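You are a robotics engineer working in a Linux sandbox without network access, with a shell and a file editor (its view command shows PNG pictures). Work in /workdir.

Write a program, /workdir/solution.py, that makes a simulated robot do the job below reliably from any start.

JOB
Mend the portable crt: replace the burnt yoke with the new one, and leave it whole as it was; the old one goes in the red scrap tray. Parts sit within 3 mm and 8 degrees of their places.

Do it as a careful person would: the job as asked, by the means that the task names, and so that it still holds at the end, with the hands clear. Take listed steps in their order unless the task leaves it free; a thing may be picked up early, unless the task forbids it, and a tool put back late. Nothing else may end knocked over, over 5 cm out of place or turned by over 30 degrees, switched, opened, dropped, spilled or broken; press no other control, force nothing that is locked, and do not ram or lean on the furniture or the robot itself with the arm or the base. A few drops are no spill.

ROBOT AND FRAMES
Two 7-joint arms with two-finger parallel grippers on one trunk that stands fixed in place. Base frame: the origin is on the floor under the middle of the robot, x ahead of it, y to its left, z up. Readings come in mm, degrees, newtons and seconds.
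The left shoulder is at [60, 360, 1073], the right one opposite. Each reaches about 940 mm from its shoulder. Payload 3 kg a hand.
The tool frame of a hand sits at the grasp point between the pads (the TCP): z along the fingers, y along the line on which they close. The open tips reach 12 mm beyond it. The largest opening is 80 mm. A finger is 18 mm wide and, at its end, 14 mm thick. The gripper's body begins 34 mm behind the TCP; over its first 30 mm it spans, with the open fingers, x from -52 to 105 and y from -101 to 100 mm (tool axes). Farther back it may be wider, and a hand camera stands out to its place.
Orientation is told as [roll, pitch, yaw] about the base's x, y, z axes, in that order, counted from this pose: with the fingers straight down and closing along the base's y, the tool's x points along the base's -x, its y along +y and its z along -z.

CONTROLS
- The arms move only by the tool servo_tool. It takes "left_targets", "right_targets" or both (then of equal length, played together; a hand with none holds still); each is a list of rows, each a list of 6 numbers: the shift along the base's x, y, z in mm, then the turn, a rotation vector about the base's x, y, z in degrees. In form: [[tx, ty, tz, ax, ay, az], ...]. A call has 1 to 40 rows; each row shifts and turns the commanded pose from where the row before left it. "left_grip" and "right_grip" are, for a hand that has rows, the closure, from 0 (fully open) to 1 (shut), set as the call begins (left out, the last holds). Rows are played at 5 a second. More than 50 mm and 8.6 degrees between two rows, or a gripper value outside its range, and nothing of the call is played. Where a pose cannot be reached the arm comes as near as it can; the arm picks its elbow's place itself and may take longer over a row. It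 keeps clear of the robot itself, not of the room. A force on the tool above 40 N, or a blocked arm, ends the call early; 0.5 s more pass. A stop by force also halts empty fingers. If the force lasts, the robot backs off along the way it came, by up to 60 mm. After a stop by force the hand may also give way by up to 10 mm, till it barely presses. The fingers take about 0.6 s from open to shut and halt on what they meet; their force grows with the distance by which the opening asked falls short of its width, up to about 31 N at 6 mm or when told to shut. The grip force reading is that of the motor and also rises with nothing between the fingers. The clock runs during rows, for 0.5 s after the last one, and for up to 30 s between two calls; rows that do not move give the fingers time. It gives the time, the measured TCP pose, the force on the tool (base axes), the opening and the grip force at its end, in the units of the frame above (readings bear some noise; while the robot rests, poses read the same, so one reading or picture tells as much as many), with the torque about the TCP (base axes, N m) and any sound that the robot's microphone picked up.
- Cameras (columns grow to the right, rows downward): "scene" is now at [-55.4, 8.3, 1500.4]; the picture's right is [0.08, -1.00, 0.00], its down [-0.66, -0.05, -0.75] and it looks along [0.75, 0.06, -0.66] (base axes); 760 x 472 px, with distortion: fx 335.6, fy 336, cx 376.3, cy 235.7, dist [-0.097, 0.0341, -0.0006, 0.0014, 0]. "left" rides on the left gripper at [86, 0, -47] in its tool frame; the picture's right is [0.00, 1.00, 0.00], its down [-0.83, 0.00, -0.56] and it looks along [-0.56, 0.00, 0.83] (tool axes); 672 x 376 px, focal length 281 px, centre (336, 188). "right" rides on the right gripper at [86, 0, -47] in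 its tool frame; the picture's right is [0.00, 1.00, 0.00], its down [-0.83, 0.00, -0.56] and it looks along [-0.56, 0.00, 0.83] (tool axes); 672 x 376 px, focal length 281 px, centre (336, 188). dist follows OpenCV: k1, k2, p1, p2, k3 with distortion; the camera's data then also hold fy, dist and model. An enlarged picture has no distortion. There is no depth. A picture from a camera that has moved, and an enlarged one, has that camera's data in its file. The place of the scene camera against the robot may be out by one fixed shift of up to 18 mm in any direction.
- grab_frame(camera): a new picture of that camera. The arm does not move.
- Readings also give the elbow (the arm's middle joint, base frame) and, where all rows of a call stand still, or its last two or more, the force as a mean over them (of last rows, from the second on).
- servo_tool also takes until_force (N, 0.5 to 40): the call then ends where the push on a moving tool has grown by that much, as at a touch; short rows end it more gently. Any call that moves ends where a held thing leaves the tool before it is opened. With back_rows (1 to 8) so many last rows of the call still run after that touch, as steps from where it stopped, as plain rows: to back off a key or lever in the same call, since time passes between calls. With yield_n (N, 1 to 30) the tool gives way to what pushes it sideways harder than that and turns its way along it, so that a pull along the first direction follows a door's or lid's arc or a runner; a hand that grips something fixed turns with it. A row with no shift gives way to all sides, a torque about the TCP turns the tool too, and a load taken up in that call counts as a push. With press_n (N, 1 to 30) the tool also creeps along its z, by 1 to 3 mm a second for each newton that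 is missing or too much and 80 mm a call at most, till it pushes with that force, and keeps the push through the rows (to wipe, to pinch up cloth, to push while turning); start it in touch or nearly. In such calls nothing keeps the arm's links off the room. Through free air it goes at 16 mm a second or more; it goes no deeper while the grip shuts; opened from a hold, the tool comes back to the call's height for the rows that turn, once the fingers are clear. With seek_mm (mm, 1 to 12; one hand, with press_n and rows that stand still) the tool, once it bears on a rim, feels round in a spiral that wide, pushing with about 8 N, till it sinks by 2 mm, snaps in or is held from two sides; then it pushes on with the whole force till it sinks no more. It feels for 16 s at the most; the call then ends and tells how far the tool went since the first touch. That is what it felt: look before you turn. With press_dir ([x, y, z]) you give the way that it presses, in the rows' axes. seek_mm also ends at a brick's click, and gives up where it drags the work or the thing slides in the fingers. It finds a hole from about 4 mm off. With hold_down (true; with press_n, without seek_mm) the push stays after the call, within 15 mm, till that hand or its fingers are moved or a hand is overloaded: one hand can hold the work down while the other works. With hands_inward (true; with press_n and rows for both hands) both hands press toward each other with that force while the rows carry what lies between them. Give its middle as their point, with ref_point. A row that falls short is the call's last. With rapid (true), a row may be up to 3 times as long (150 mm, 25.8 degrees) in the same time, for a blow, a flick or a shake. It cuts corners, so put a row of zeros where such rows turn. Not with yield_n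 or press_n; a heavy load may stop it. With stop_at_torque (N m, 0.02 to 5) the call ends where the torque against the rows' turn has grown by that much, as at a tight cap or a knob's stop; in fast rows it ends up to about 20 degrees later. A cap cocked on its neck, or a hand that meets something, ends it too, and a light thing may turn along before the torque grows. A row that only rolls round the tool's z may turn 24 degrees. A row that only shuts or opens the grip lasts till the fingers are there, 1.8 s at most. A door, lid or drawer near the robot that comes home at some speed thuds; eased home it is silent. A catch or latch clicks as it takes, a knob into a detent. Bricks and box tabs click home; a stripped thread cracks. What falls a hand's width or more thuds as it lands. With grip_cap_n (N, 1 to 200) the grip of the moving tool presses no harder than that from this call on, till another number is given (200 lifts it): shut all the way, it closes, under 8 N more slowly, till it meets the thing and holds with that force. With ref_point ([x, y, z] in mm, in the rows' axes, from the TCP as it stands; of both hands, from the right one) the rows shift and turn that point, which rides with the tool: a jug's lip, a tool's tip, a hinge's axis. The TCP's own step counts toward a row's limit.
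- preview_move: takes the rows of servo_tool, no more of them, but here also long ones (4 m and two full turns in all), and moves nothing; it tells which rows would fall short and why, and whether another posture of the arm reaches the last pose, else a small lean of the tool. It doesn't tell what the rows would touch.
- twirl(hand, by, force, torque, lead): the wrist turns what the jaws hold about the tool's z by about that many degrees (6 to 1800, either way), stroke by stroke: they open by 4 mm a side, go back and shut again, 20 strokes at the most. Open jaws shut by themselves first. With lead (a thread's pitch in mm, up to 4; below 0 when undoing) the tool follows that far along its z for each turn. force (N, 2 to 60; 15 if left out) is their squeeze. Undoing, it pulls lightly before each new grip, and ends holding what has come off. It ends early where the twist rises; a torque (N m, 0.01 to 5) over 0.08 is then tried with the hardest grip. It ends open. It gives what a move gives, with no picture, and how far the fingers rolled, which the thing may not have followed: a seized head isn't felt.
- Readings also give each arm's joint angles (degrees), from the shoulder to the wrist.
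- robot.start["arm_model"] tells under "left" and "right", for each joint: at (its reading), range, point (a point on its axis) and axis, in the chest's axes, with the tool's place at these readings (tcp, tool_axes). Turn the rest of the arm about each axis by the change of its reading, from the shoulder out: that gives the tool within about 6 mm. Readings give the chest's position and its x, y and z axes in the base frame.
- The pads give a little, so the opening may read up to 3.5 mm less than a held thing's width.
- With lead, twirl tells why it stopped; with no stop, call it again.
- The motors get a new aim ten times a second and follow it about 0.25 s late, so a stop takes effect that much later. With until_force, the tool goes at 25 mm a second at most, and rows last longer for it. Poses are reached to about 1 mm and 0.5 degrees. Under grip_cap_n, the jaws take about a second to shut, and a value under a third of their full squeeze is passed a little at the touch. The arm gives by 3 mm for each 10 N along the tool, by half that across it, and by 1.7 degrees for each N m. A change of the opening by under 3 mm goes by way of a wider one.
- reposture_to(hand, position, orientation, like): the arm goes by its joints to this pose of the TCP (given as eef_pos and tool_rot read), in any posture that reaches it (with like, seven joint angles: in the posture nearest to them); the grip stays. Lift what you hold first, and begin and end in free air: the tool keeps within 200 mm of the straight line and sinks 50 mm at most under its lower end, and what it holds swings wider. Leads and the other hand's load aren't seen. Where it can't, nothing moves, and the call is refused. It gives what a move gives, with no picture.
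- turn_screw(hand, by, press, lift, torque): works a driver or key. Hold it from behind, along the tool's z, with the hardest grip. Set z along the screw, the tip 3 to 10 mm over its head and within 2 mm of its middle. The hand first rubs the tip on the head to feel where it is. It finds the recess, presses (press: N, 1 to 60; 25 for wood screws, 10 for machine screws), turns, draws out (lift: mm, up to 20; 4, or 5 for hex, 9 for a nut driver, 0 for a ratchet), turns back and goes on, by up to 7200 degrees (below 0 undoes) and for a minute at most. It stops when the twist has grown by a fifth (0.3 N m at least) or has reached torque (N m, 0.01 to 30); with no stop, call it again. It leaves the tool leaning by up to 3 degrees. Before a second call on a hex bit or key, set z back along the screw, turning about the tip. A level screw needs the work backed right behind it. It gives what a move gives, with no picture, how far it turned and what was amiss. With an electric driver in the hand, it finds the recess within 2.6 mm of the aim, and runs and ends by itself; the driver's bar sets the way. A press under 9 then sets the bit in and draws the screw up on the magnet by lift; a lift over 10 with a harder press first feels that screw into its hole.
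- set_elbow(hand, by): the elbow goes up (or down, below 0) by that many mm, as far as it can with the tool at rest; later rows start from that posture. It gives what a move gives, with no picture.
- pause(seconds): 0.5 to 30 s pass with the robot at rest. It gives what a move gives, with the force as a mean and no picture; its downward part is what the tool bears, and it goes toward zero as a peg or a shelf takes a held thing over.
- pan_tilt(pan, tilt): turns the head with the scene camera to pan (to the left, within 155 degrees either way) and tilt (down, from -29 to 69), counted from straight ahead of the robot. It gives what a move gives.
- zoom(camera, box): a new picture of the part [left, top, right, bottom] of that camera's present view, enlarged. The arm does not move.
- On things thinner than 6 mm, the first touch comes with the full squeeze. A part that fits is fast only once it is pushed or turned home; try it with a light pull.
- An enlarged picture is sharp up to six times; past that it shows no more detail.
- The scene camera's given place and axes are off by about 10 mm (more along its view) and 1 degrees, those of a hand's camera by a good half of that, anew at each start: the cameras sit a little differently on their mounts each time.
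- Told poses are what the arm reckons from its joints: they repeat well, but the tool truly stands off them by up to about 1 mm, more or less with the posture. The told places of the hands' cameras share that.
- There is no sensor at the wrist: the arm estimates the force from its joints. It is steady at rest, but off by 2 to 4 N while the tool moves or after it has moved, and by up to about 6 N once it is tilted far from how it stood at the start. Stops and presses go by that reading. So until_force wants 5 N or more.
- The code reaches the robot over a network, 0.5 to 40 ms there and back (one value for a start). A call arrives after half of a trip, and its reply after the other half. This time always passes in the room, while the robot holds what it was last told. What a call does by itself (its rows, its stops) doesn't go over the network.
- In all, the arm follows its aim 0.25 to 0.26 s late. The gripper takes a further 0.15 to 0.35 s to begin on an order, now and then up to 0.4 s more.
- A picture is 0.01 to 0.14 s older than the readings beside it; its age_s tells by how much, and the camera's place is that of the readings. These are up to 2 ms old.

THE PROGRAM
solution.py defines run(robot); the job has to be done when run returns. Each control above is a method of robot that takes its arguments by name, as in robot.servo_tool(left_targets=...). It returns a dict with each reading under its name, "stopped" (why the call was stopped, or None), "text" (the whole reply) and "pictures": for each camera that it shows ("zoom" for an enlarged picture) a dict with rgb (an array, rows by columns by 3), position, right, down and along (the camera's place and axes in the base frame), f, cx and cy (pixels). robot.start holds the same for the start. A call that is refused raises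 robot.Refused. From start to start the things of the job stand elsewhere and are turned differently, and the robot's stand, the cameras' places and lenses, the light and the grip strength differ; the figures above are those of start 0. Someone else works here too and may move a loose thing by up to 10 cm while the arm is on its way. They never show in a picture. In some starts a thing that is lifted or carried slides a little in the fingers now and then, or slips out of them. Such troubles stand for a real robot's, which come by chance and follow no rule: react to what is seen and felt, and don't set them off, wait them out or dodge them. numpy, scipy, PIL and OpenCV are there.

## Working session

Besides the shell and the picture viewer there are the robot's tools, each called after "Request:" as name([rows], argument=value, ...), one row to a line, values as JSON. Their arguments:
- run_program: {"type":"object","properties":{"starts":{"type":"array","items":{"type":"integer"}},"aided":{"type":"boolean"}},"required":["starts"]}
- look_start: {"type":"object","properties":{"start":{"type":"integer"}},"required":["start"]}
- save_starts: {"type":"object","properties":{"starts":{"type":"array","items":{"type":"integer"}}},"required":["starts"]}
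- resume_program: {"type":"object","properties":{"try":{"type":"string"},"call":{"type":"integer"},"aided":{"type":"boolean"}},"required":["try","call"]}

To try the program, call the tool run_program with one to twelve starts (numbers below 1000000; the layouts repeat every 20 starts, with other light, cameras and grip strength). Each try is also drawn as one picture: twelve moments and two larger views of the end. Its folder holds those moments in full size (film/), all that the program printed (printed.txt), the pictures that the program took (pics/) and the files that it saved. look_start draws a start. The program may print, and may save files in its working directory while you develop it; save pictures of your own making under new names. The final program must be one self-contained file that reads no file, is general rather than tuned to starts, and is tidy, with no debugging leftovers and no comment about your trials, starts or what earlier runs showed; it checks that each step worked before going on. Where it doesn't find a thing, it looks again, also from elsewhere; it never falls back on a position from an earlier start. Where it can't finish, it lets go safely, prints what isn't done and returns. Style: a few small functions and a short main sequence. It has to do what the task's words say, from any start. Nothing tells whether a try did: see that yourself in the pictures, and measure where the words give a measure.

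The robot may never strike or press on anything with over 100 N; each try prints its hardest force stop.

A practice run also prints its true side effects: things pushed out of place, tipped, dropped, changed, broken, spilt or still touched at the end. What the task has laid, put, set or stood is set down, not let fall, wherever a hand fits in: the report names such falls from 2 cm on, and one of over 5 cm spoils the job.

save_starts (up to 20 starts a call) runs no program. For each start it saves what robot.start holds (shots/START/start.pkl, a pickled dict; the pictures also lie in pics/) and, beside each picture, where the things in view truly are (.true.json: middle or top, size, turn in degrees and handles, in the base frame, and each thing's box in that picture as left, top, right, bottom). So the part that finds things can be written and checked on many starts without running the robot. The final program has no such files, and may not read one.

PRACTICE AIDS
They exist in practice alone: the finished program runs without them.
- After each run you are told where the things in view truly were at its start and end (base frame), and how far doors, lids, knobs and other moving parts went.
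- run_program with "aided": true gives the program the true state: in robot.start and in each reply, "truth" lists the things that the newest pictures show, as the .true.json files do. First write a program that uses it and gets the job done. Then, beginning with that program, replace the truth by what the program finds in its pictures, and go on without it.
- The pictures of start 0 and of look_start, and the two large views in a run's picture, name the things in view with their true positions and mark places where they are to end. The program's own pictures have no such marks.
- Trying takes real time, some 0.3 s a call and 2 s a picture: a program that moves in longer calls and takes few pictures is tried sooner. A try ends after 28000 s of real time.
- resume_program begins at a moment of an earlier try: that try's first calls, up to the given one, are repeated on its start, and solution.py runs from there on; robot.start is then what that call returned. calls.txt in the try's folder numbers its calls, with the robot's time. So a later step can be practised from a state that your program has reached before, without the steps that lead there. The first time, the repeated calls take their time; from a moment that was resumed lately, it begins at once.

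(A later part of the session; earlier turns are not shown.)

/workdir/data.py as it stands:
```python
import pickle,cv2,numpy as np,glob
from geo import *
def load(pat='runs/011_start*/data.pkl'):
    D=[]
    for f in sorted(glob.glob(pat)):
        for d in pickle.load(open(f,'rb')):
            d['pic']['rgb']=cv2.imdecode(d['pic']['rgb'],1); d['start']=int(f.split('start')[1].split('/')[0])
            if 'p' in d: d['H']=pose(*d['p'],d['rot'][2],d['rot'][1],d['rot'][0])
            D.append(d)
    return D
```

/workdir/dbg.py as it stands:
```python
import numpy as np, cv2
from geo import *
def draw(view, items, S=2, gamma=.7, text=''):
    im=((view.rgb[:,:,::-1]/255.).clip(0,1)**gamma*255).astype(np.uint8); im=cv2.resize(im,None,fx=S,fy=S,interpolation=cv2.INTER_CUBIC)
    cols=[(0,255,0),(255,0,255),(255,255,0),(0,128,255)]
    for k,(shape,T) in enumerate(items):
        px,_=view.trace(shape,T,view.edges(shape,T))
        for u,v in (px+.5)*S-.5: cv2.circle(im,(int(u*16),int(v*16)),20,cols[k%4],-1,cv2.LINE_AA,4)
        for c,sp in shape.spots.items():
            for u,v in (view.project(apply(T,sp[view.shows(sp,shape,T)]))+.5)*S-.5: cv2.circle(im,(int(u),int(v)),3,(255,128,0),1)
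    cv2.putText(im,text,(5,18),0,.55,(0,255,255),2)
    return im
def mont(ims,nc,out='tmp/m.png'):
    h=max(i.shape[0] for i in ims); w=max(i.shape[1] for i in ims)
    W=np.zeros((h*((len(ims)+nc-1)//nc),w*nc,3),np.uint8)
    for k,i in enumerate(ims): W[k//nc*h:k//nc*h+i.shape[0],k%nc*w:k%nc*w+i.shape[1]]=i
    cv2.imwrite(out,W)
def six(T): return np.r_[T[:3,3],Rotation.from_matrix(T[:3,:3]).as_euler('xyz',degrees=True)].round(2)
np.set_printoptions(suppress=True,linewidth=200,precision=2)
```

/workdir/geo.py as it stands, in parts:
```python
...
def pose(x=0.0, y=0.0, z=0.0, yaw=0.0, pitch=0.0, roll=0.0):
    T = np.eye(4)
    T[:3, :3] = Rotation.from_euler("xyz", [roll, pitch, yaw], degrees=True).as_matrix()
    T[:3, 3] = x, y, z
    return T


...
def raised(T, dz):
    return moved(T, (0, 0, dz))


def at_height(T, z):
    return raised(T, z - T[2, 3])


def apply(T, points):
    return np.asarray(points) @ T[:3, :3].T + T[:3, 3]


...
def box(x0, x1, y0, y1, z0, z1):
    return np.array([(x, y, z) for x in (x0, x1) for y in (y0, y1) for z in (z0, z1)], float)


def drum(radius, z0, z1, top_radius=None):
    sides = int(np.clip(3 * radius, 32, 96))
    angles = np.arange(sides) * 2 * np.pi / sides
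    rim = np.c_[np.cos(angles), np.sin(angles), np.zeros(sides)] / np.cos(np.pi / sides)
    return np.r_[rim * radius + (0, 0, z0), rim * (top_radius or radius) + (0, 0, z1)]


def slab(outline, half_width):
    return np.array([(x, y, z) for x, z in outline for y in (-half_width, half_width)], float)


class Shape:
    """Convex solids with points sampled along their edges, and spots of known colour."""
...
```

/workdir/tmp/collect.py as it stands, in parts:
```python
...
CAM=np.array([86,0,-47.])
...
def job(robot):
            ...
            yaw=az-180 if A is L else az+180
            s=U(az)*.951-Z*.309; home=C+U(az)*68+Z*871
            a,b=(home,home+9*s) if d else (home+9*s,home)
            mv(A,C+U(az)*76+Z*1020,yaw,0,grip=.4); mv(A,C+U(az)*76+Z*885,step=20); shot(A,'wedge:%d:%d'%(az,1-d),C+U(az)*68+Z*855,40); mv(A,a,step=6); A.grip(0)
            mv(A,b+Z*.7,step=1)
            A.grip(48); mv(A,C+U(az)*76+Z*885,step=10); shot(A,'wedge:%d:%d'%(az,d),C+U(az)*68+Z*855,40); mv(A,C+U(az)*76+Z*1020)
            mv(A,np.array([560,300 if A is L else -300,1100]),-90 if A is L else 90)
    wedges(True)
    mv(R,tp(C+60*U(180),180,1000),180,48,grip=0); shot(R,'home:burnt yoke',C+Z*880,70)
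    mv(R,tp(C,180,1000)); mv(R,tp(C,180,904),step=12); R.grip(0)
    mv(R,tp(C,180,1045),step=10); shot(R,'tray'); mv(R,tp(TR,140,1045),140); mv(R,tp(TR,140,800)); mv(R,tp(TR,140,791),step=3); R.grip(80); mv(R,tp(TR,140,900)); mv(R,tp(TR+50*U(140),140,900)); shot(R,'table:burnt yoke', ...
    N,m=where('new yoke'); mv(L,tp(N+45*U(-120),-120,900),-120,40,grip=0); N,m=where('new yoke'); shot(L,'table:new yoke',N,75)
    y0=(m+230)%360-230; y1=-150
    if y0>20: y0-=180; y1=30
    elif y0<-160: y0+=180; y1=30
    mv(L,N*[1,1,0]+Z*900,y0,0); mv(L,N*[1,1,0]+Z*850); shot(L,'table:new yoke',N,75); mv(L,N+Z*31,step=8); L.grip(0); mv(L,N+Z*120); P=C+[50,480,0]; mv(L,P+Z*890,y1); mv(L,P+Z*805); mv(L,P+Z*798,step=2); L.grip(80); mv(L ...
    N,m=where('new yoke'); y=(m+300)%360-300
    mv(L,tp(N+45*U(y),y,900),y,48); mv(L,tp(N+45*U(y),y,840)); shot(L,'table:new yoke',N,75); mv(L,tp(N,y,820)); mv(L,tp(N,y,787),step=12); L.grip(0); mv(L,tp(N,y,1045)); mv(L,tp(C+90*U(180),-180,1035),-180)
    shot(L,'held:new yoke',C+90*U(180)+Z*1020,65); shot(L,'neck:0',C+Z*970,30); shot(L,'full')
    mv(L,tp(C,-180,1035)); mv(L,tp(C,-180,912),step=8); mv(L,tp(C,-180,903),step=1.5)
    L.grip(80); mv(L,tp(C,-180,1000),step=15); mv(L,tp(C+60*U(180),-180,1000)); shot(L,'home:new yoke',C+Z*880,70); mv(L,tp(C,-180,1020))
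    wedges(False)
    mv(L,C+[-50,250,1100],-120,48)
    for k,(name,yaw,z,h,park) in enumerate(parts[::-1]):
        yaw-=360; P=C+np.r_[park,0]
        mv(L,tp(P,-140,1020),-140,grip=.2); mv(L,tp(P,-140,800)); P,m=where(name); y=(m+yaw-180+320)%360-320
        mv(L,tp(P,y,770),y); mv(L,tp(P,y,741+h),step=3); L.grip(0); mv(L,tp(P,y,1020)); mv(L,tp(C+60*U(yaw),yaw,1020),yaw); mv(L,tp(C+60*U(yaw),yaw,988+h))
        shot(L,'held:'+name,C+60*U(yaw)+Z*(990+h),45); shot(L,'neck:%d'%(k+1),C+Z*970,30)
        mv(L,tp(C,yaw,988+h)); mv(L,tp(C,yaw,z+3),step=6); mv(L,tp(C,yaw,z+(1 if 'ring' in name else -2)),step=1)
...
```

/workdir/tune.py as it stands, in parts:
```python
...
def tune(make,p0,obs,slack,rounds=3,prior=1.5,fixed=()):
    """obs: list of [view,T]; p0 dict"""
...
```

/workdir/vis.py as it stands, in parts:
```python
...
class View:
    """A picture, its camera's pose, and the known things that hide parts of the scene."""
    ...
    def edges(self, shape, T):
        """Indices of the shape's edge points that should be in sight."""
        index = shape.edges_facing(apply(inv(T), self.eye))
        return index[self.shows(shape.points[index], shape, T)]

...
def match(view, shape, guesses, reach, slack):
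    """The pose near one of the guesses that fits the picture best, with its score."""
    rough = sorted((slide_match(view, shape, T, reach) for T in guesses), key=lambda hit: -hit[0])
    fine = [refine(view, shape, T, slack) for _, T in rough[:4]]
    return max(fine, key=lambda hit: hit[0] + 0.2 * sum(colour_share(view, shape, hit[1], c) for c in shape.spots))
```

```bash
cd /workdir
cat > tmp/f6.py <<'E'
import sys; sys.path.insert(0,'.')
from tune import *; import data,pickle
def fingers(gap):
    def sec(x,y0,y1,z): return [(a,y+gap/2,z) for a in (-x,x) for y in (y0,y1)]
    F=[sec(6.7,0,10.9,-11.1)+sec(9,0,9.6,6),sec(6.7,10.9,16,-11.1)+sec(9,9.6,14.6,6),sec(9,8.5,15.7,6)+sec(10.4,16.4,24.6,21)]
    return Shape([np.array(f)*(1,s,1) for f in F for s in (-1,1)])
D=data.load(); M={}; W=pose(pitch=34)
s=pickle.load(open('shots/0/start.pkl','rb')); CAM=inv(pose(*s['left_eef_pos']))@View(s['pictures']['left']).T; print(CAM)
for d in D:
    d['H']=View(d['pic']).T@inv(CAM)
    if d['tag']=='fingers':
        v=View(d['pic']); q,T=match(v,fingers(80),[raised(d['H'],z) for z in range(-24,25,2)],22,(3,3,3,.1,.1,.5))
        M[d['start'],d['side']]=inv(v.T)@d['H']@inv(T)@v.T
def turned(c,a): return apply(pose(yaw=a),c)
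def ring(R,H,h,t1,tw,ta,tz,zb,zh): return Shape([drum(R,2,zb),drum(H,zb,zh),drum(h,zh-.05,zh+.01)]+[turned(box(R-.3,t1,-tw,tw,2.5,tz),a) for a in (-ta,ta)])
def clamp(R,h,e1,ei,eo,ez): return Shape([drum(R,0,10),drum(h,9.95,10.01)]+[box(s*ei,s*eo,R-.6,e1,10-ez,ez) for s in (-1,1)])
def yoke(F,fz,B,C,cz,h,t0,t1,tw,tz,mw,m0): return Shape([drum(F,0,fz),drum(B,fz,45,25),drum(C,46,cz),drum(h,cz-.05,cz+.01),box(t0,t1,-tw,tw,37,tz),box(m0,F,-mw,mw,fz,fz+.3)])
def neck(T,tz,B,bz,s0,z0,s1,z1,sw): return Shape([drum(T,bz,tz),drum(B,bz-4,bz),slab([(s0,z0),(s1,z1),(s1,z1-.2)],sw)])
def board(cx,cy,cz,r0,r1,ry): return Shape([box(-27,27,-27,27,14.4,16),box(-cx,cx,-cy,cy,16,cz),drum(12.5,0,14.4),box(r0,r1,-ry,ry,16,16.3)])
P={'ring':(ring,dict(R=21,H=15,h=12.3,t1=33,tw=3.5,ta=35,tz=7.5,zb=8,zh=10),('zb',)),
'clamp':(clamp,dict(R=16.5,h=12.5,e1=28,ei=3,eo=4.5,ez=9.5),()),
'yoke':(yoke,dict(F=53,fz=4,B=45,C=27,cz=54,h=12.5,t0=28,t1=31.5,tw=17,tz=53,mw=2,m0=45),('F',)),
'neck':(neck,dict(T=6.5,tz=237,B=11,bz=224,s0=55,z0=105,s1=85,z1=90,sw=2.5),()),
'board':(board,dict(cx=9.8,cy=12.8,cz=28.6,r0=23,r1=27.2,ry=9),())}
SEAT={'socket':224,'white':202,'purple':192,'yellow':182,'neck':172,'new':117,'burnt':117}
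def true(d,name):
    t=[t for t in d['truth'] if t['name']==name][0]; T=pose(*t['centre'],t['yaw']-90)
    return T@(pose(-4,0,-5) if 'ring' in name else pose(0,-5.5,-5) if 'clamp' in name else pose(z=-27) if 'yoke' in name else pose(z=-14.5))
if __name__=='__main__':
  ims=[]
  for kind in sys.argv[1:]:
    mk,p,fx=P[kind]; S=mk(**p); obs=[]; info=[]
    for d in D:
        t=d['tag']
        if kind=='neck':
            if not(t.startswith('neck') or t.startswith('home') and 'board' not in t): continue
            T=pose(*d['C'][:2],740,180)
        elif kind in t and ':' in t: T=true(d,t.split(':')[1])
        else: continue
        v=View(d['pic'],M[d['start'],d['side']],[(fingers(d['gap']),d['H'])])
        sl=(2,2,3,.5,.5,3) if kind!='yoke' else (2,2,3,3,3,3)
        if kind=='neck': sl=(2,2,.5,.1,.1,1)
        q,F=match(v,S,[T],3,sl); obs.append([v,F]); info.append((d,T))
    p=tune(mk,p,obs,sl,6,fixed=fx); S=mk(**p)
    for o,(d,T) in zip(obs,info): print(d['start'],d['tag'],six(inv(T)@o[2]))
    ims+=[draw(o[0],[(S,o[2])],1.4)[:,200:-200] for o in obs[::max(1,len(obs)//3)][:3]]
  mont(ims,3)
E
python3 tmp/f6.py ring clamp board
```

```text
[[  0.     0.83   0.56 -85.9 ]
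 [  1.    -0.    -0.     0.1 ]
 [  0.     0.56  -0.83  47.7 ]
 [  0.     0.     0.     1.  ]]
{'R': 20.94, 'H': 15.06, 'h': 12.78, 't1': 31.8, 'tw': 3.34, 'ta': 35.12, 'tz': 4.54, 'zb': 8, 'zh': 9.78} 
 q [0.86 0.84 0.79 0.82 0.76 0.85 0.86 0.87 0.86 0.81 0.84 0.75 0.88 0.87 0.88 0.86 0.81 0.85 0.75 0.89]
11 home:white magnet ring [-0.8  -0.07  0.42 -0.    0.96  4.99]
11 table:white magnet ring [-1.01  0.43 -0.38 -0.14  0.53  4.64]
11 home:purple magnet ring [-1.47 -0.08 -1.15 -0.15  2.05 -4.  ]
11 table:purple magnet ring [-0.85  0.53 -0.82  0.02  1.55  4.24]
11 home:yellow magnet ring [-0.9   0.31 -0.92 -0.05  0.99 -4.7 ]
11 table:yellow magnet ring [-0.41 -0.29 -0.5   0.07  1.45  4.01]
11 held:yellow magnet ring [ 0.35 -0.14 -0.12  0.12  0.44  4.23]
13 home:white magnet ring [ 0.07 -0.67  0.05 -0.01  0.46 -4.83]
13 table:white magnet ring [ 0.07 -0.75 -0.02 -0.35  0.42  5.1 ]
13 home:purple magnet ring [-1.39 -1.29 -0.15  0.19  1.89 -4.24]
13 table:purple magnet ring [-0.25  0.2  -0.42 -0.18  1.18  4.22]
13 home:yellow magnet ring [-0.26 -0.83 -0.93  0.02  1.02  4.57]
13 table:yellow magnet ring [ 0.02 -0.37 -0.84 -0.15  0.98  4.63]
22 home:white magnet ring [ 1.01 -0.24 -0.88 -0.38  0.25  4.73]
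3 home:white magnet ring [-0.15  0.03 -0.59 -0.17  0.56  4.91]
3 table:white magnet ring [-0.25 -0.17 -0.57 -0.21  0.25  4.64]
3 home:purple magnet ring [-0.16 -0.28 -1.41 -0.25  0.97  3.98]
3 table:purple magnet ring [-0.04 -0.12 -1.1  -0.09  0.78  4.25]
3 home:yellow magnet ring [ 0.03 -0.33 -1.29 -0.02  0.59  4.63]
3 table:yellow magnet ring [ 0.12  0.58 -0.7  -0.15  0.9   4.33]
{'R': 16.49, 'h': 12.63, 'e1': 27.49, 'ei': 3.4, 'eo': 4.6, 'ez': 10.0} 
 q [0.77 0.89 0.94 0.78 0.74 0.89 0.95 0.73 0.91]
11 home:neck clamp [-1.87 -0.69 -2.94 -0.13  1.84 -0.76]
11 table:neck clamp [-0.94  0.66 -2.08  0.73  1.35 -0.73]
11 held:neck clamp [-0.13 -0.61 -1.84 -0.6  -0.95  0.36]
11 home:neck clamp [-1.79 -0.94 -3.98  0.14  1.17 -0.48]
13 home:neck clamp [-0.6  -1.34 -2.75 -0.04  2.02 -0.5 ]
13 table:neck clamp [-1.15 -0.1  -1.73  0.54  1.08  0.15]
13 held:neck clamp [ 0.23 -0.6  -0.31  0.03  0.17  0.51]
3 home:neck clamp [-0.68  0.29 -3.47 -0.33  1.93 -0.32]
3 table:neck clamp [-0.24  0.38 -2.49  1.12  1.66 -0.7 ]
{'cx': 9.74, 'cy': 12.69, 'cz': 27.87, 'r0': 23.01, 'r1': 27.16, 'ry': 9.12} 
 q [0.85 0.75 0.83 0.8  0.88 0.83 0.89 0.86]
11 home:socket board [-0.6   0.58 -0.78 -0.73  1.07  0.11]
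11 table:socket board [-0.99 -0.03  0.73  0.6  -0.47  0.36]
13 home:socket board [-0.51 -0.19 -0.46  0.88  0.67  0.06]
13 table:socket board [ 0.1  -0.92  0.55 -0.04  0.64 -0.07]
22 home:socket board [ 0.47  0.19 -1.49  0.34 -0.02 -0.19]
22 table:socket board [ 0.88 -0.12 -0.34 -0.28  0.16  0.16]
3 home:socket board [ 0.04  0.02 -1.29  0.67  0.15 -0.04]
3 table:socket board [-0.12  0.01 -0.28 -0.    0.78  0.02]
```

View /workdir/tmp/m.png

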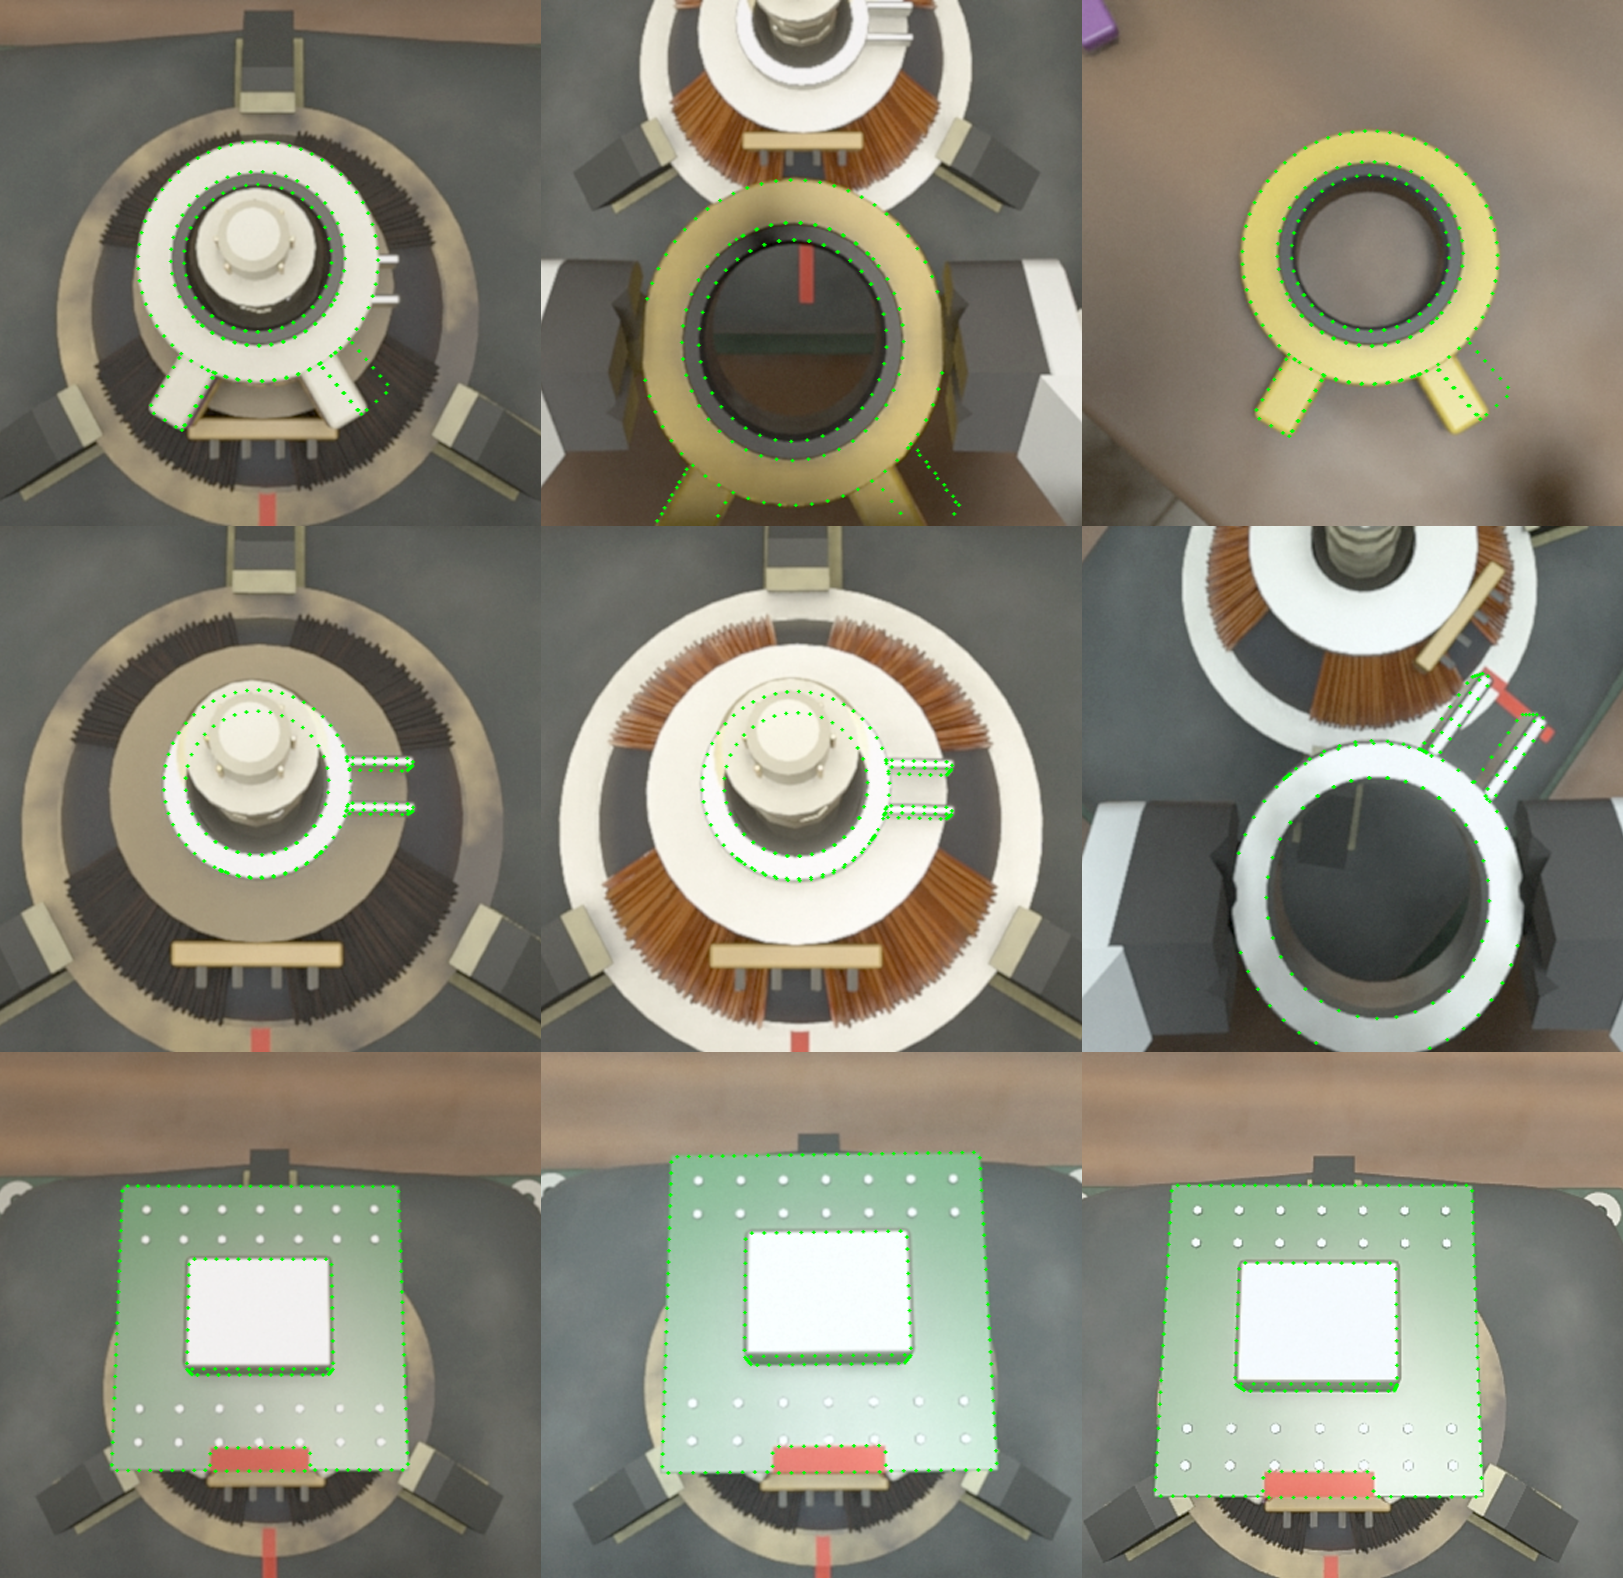

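```bash
cd /workdir && python3 - <<'E'
s=open('tmp/f6.py').read()
s=s.replace("ta=35,tz=7.5","ta=30,tz=7.5").replace("t1=33,","t1=31.5,").replace("('F',))","())")
s=s.replace("q,F=match(v,S,[T],3,sl); obs.append([v,F])","""if t.startswith('home') and kind not in('neck','board'): v.blockers.append((Shape([drum(11.3,100,224),drum(6.5,224,237)]),pose(*d['C'][:2],740)))
        sl=sl[:2]+(.15,)+sl[3:]
        q,F=match(v,S,[T],3,sl); obs.append([v,at_height(F,T[2,3])])""")
s=s.replace("    for o,(d,T) in zip(obs,info): print(d['start'],d['tag'],six(inv(T)@o[2]))","    E=np.array([six(inv(T)@o[2]) for o,(d,T) in zip(obs,info)]); print(E.mean(0),E.std(0))")
s=s.replace("    ims+=[draw","    if kind in('yoke','neck'): ims+=[draw").replace("len(obs)//3)][:3]","len(obs)//6)][:6]").replace("1.4)[:,200:-200]","1.2)[:,150:-150]").replace("mont(ims,3)","mont(ims,4)")
open('tmp/f6.py','w').write(s)
E
python3 tmp/f6.py ring clamp board yoke neck
```

```text
[[  0.     0.83   0.56 -85.9 ]
 [  1.    -0.    -0.     0.1 ]
 [  0.     0.56  -0.83  47.7 ]
 [  0.     0.     0.     1.  ]]
{'R': 20.87, 'H': 15.03, 'h': 12.75, 't1': 31.67, 'tw': 3.36, 'ta': 30.44, 'tz': 4.16, 'zb': 8, 'zh': 9.67} 
 q [0.95 0.94 0.87 0.87 0.9  0.96 0.92 0.97 0.96 0.84 0.88 0.9  0.96 0.95 0.95 0.96 0.84 0.89 0.9  0.98]
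[-0.22 -0.18 -0.09 -0.12  0.73 -0.03] [0.6  0.46 0.06 0.18 0.58 0.35]
{'R': 16.3, 'h': 12.48, 'e1': 27.16, 'ei': 3.38, 'eo': 4.55, 'ez': 9.46} 
 q [0.88 0.88 0.93 0.87 0.88 0.9  0.93 0.87 0.92]
[-0.59 -0.44 -0.07 -0.24  1.1  -0.22] [0.65 0.53 0.06 0.35 1.22 0.37]
{'cx': 9.8, 'cy': 12.72, 'cz': 27.69, 'r0': 23.04, 'r1': 27.18, 'ry': 9.12} 
 q [0.83 0.76 0.86 0.81 0.88 0.83 0.88 0.85]
[ 0.08 -0.07 -0.09  0.22 -0.35  0.01] [0.72 0.4  0.15 0.6  1.1  0.15]
{'F': 53.09, 'fz': 4.09, 'B': 44.85, 'C': 27.08, 'cz': 54.05, 'h': 12.61, 't0': 27.2, 't1': 30.92, 'tw': 16.35, 'tz': 53.57, 'mw': 1.93, 'm0': 44.93} 
 q [0.66 0.67 0.68 0.61 0.72 0.7  0.66 0.68 0.67 0.67 0.61 0.75 0.71 0.69 0.68 0.7  0.7  0.65]
[-0.23 -1.13  0.52 -0.94  0.25  0.29] [0.99 1.62 0.36 1.73 0.63 1.12]
{'T': 6.48, 'tz': 237.28, 'B': 10.94, 'bz': 224.14, 's0': 55.25, 'z0': 104.96, 's1': 85.02, 'z1': 90.04, 'sw': 2.19} 
 q [0.16 0.2  0.16 0.12 0.36 0.13 0.37 0.19 0.17 0.2  0.31 0.26 0.17 0.15 0.37 0.2  0.28 0.12 0.33 0.3  0.26 0.18 0.18 0.24]
[-1.28 -0.42 -0.    0.    0.    0.03] [1.75 1.5  0.01 0.01 0.01 0.2 ]
```

View /workdir/tmp/m.png

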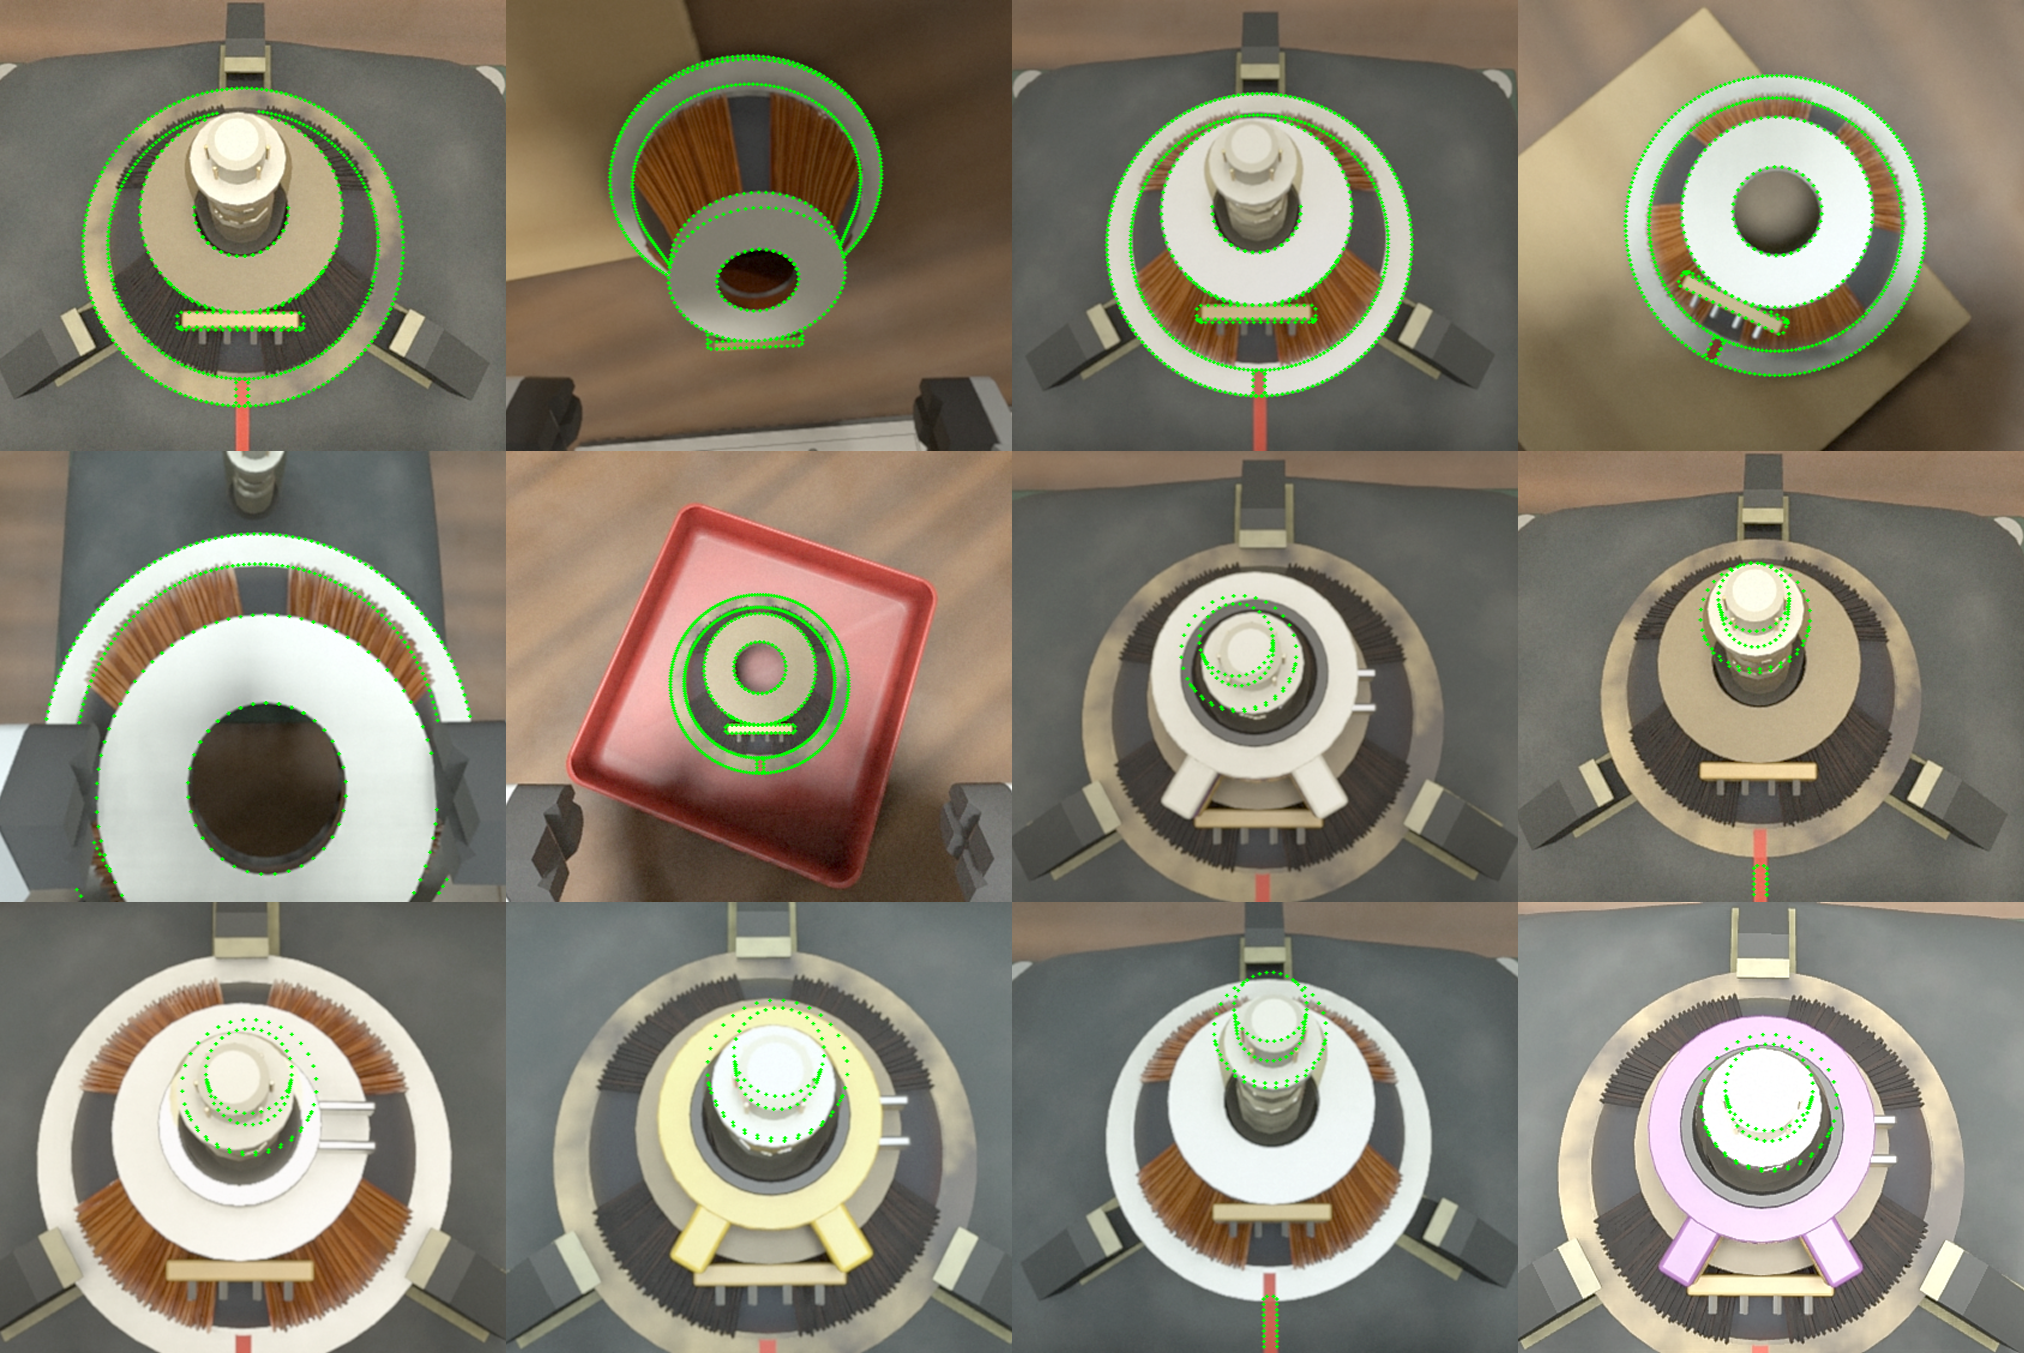

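```bash
cd /workdir && cat > tmp/f7.py <<'E'
import sys; sys.path.insert(0,'.'); sys.path.insert(0,'tmp')
from f6 import *
Y=yoke(**{'F': 53.09, 'fz': 4.09, 'B': 44.85, 'C': 27.08, 'cz': 54.05, 'h': 12.61, 't0': 27.2, 't1': 30.92, 'tw': 16.35, 'tz': 53.57, 'mw': 1.93, 'm0': 44.93})
def neck(T,T2,tz,cz,B,bz,b0,s0,z0,s1,z1,sw): return Shape([np.r_[drum(T,bz,cz),drum(T2,tz-.01,tz)[32:]],drum(B,b0,bz),slab([(s0,z0),(s1,z1),(s1,z1-.2)],sw)])
p=dict(T=6,T2=4.8,tz=236.5,cz=235,B=9.5,bz=224,b0=220,s0=55,z0=105,s1=85,z1=90,sw=2.1); S=neck(**p); obs=[];info=[]
for d in D:
    t=d['tag']
    if not(t.startswith(('neck','held:n','held:y')) and 'held:new' not in t or t.startswith('home') and 'board' not in t): continue
    T=pose(*d['C'][:2],740,180); v=View(d['pic'],M[d['start'],d['side']])
    if t.startswith('held'): continue
    q,F=match(v,S,[T],3,(2,2,.2,.1,.1,1)); obs.append([v,F]); info.append((d,T))
p=tune(neck,p,obs,(2,2,.2,.1,.1,1),6); S=neck(**p)
for o,(d,T) in zip(obs,info): print(d['start'],d['tag'],six(inv(T)@o[2])[[0,1,5]])
ims=[draw(o[0],[(S,o[2])],1.6)[:,280:-280] for o,(d,T) in zip(obs,info) if d['tag'][:4]=='neck'][:4]
def wedge(l0,l1,f1,zt,b1,bz,c1,cz,w): return Shape([box(l0,l1,-w,w,zt-4,zt),slab([(l1,zt),(f1,zt),(b1,bz),(c1,cz),(l1,-10)],w)])
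p=dict(l0=-16,l1=-10.5,f1=-3,zt=12.5,b1=18.5,bz=-2,c1=15.5,cz=-18,w=7); S=wedge(**p); obs=[];info=[]
for d in D:
    if d['tag'] not in('home:new yoke','home:burnt yoke','home:neck clamp','home:white magnet ring') and d['tag'][:5]!='wedge': continue
    for t in d['truth']:
        if 'wedge' in t['name']:
            T=pose(*t['centre'],t['yaw']); v=View(d['pic'],M[d['start'],d['side']],[(Y,pose(*d['C'][:2],857,180)),(fingers(d['gap']),d['H'])])
            if len(v.edges(S,T))>45:
                q,F=match(v,S,[T],3,(2,2,.3,.3,.3,2)); obs.append([v,F]); info.append((d,T))
p=tune(wedge,p,obs,(2,2,.3,.3,.3,2),6,fixed=('l1',)); S=wedge(**p)
for k in ('home','wedg'):
    E=np.array([six(inv(T)@o[2]) for o,(d,T) in zip(obs,info) if d['tag'][:4]==k]); print(k,E.mean(0),E.std(0))
ims+=[draw(o[0],[(S,o[2])],1.6)[:,280:-280] for o,(d,T) in zip(obs,info)][3::12][:4]
mont(ims,4)
E
python3 tmp/f7.py
```

```text
[[  0.     0.83   0.56 -85.9 ]
 [  1.    -0.    -0.     0.1 ]
 [  0.     0.56  -0.83  47.7 ]
 [  0.     0.     0.     1.  ]]
{'T': 5.88, 'T2': 4.6, 'tz': 237.0, 'cz': 234.54, 'B': 9.66, 'bz': 222.1, 'b0': 221.75, 's0': 54.93, 'z0': 104.96, 's1': 85.02, 'z1': 90.03, 'sw': 2.2} 
 q [0.36 0.23 0.34 0.24 0.24 0.45 0.5  0.36 0.19 0.15 0.33 0.14 0.27 0.27 0.53 0.47 0.24 0.34 0.34 0.35 0.33 0.28 0.3  0.48]
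11 home:white magnet ring [-0.9  -0.42  0.17]
11 home:purple magnet ring [-3.05 -0.55  0.27]
11 home:yellow magnet ring [-1.02  0.44 -0.33]
11 home:neck clamp [-0.34 -0.34 -0.1 ]
11 home:burnt yoke [-4.32 -1.54  0.64]
11 neck:0 [-1.36  0.76 -0.21]
11 home:new yoke [-1.36 -0.62  0.59]
11 neck:1 [-0.16  0.93 -0.34]
11 home:neck clamp [-3.13 -0.88  0.37]
11 neck:2 [-4.37 -0.78  0.02]
13 home:white magnet ring [-0.13 -0.71 -0.12]
13 home:purple magnet ring [-2.63 -3.03  0.03]
13 home:yellow magnet ring [-0.43 -0.75 -0.2 ]
13 home:neck clamp [-0.29 -0.82 -0.11]
13 home:burnt yoke [-1.01 -0.93 -0.1 ]
13 neck:0 [-0.88 -0.88  0.26]
13 home:new yoke [-1.6  -2.75  0.83]
13 neck:1 [-0.68  0.19  0.2 ]
22 home:white magnet ring [ 0.66 -0.12  0.13]
3 home:white magnet ring [-0.33 -0.1   0.11]
3 home:purple magnet ring [-0.08 -0.23 -0.01]
3 home:yellow magnet ring [-0.   -0.24  0.  ]
3 home:neck clamp [-0.24 -0.11 -0.06]
3 home:burnt yoke [-0.74  0.68 -0.43]
{'l0': -15.7, 'l1': -10.5, 'f1': -3.42, 'zt': 12.58, 'b1': 17.76, 'bz': -1.81, 'c1': 14.2, 'cz': -16.95, 'w': 7.06} 
 q [0.69 0.72 0.71 0.72 0.8  0.74 0.74 0.55 0.69 0.57 0.71 0.68 0.8  0.74 0.72 0.76 0.66 0.71 0.52 0.71 0.58 0.51 0.62 0.7  0.74 0.81 0.75 0.77 0.73 0.68 0.78 0.81 0.75 0.66 0.52 0.7  0.51 0.53 0.48
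 0.76 0.68 0.8  0.72 0.66 0.75 0.61 0.78 0.54 0.6  0.41 0.63 0.74 0.73 0.73 0.79 0.82 0.78 0.79 0.86 0.78 0.79 0.69 0.74 0.57 0.76 0.64 0.78 0.72 0.76]
home [ 0.71  0.01 -0.06 -0.02  0.13 -0.02] [1.04 1.14 0.04 0.37 0.12 0.4 ]
wedg [-0.11 -0.11  0.   -0.02 -0.11 -0.04] [1.29 0.59 0.18 0.05 0.08 0.33]
```

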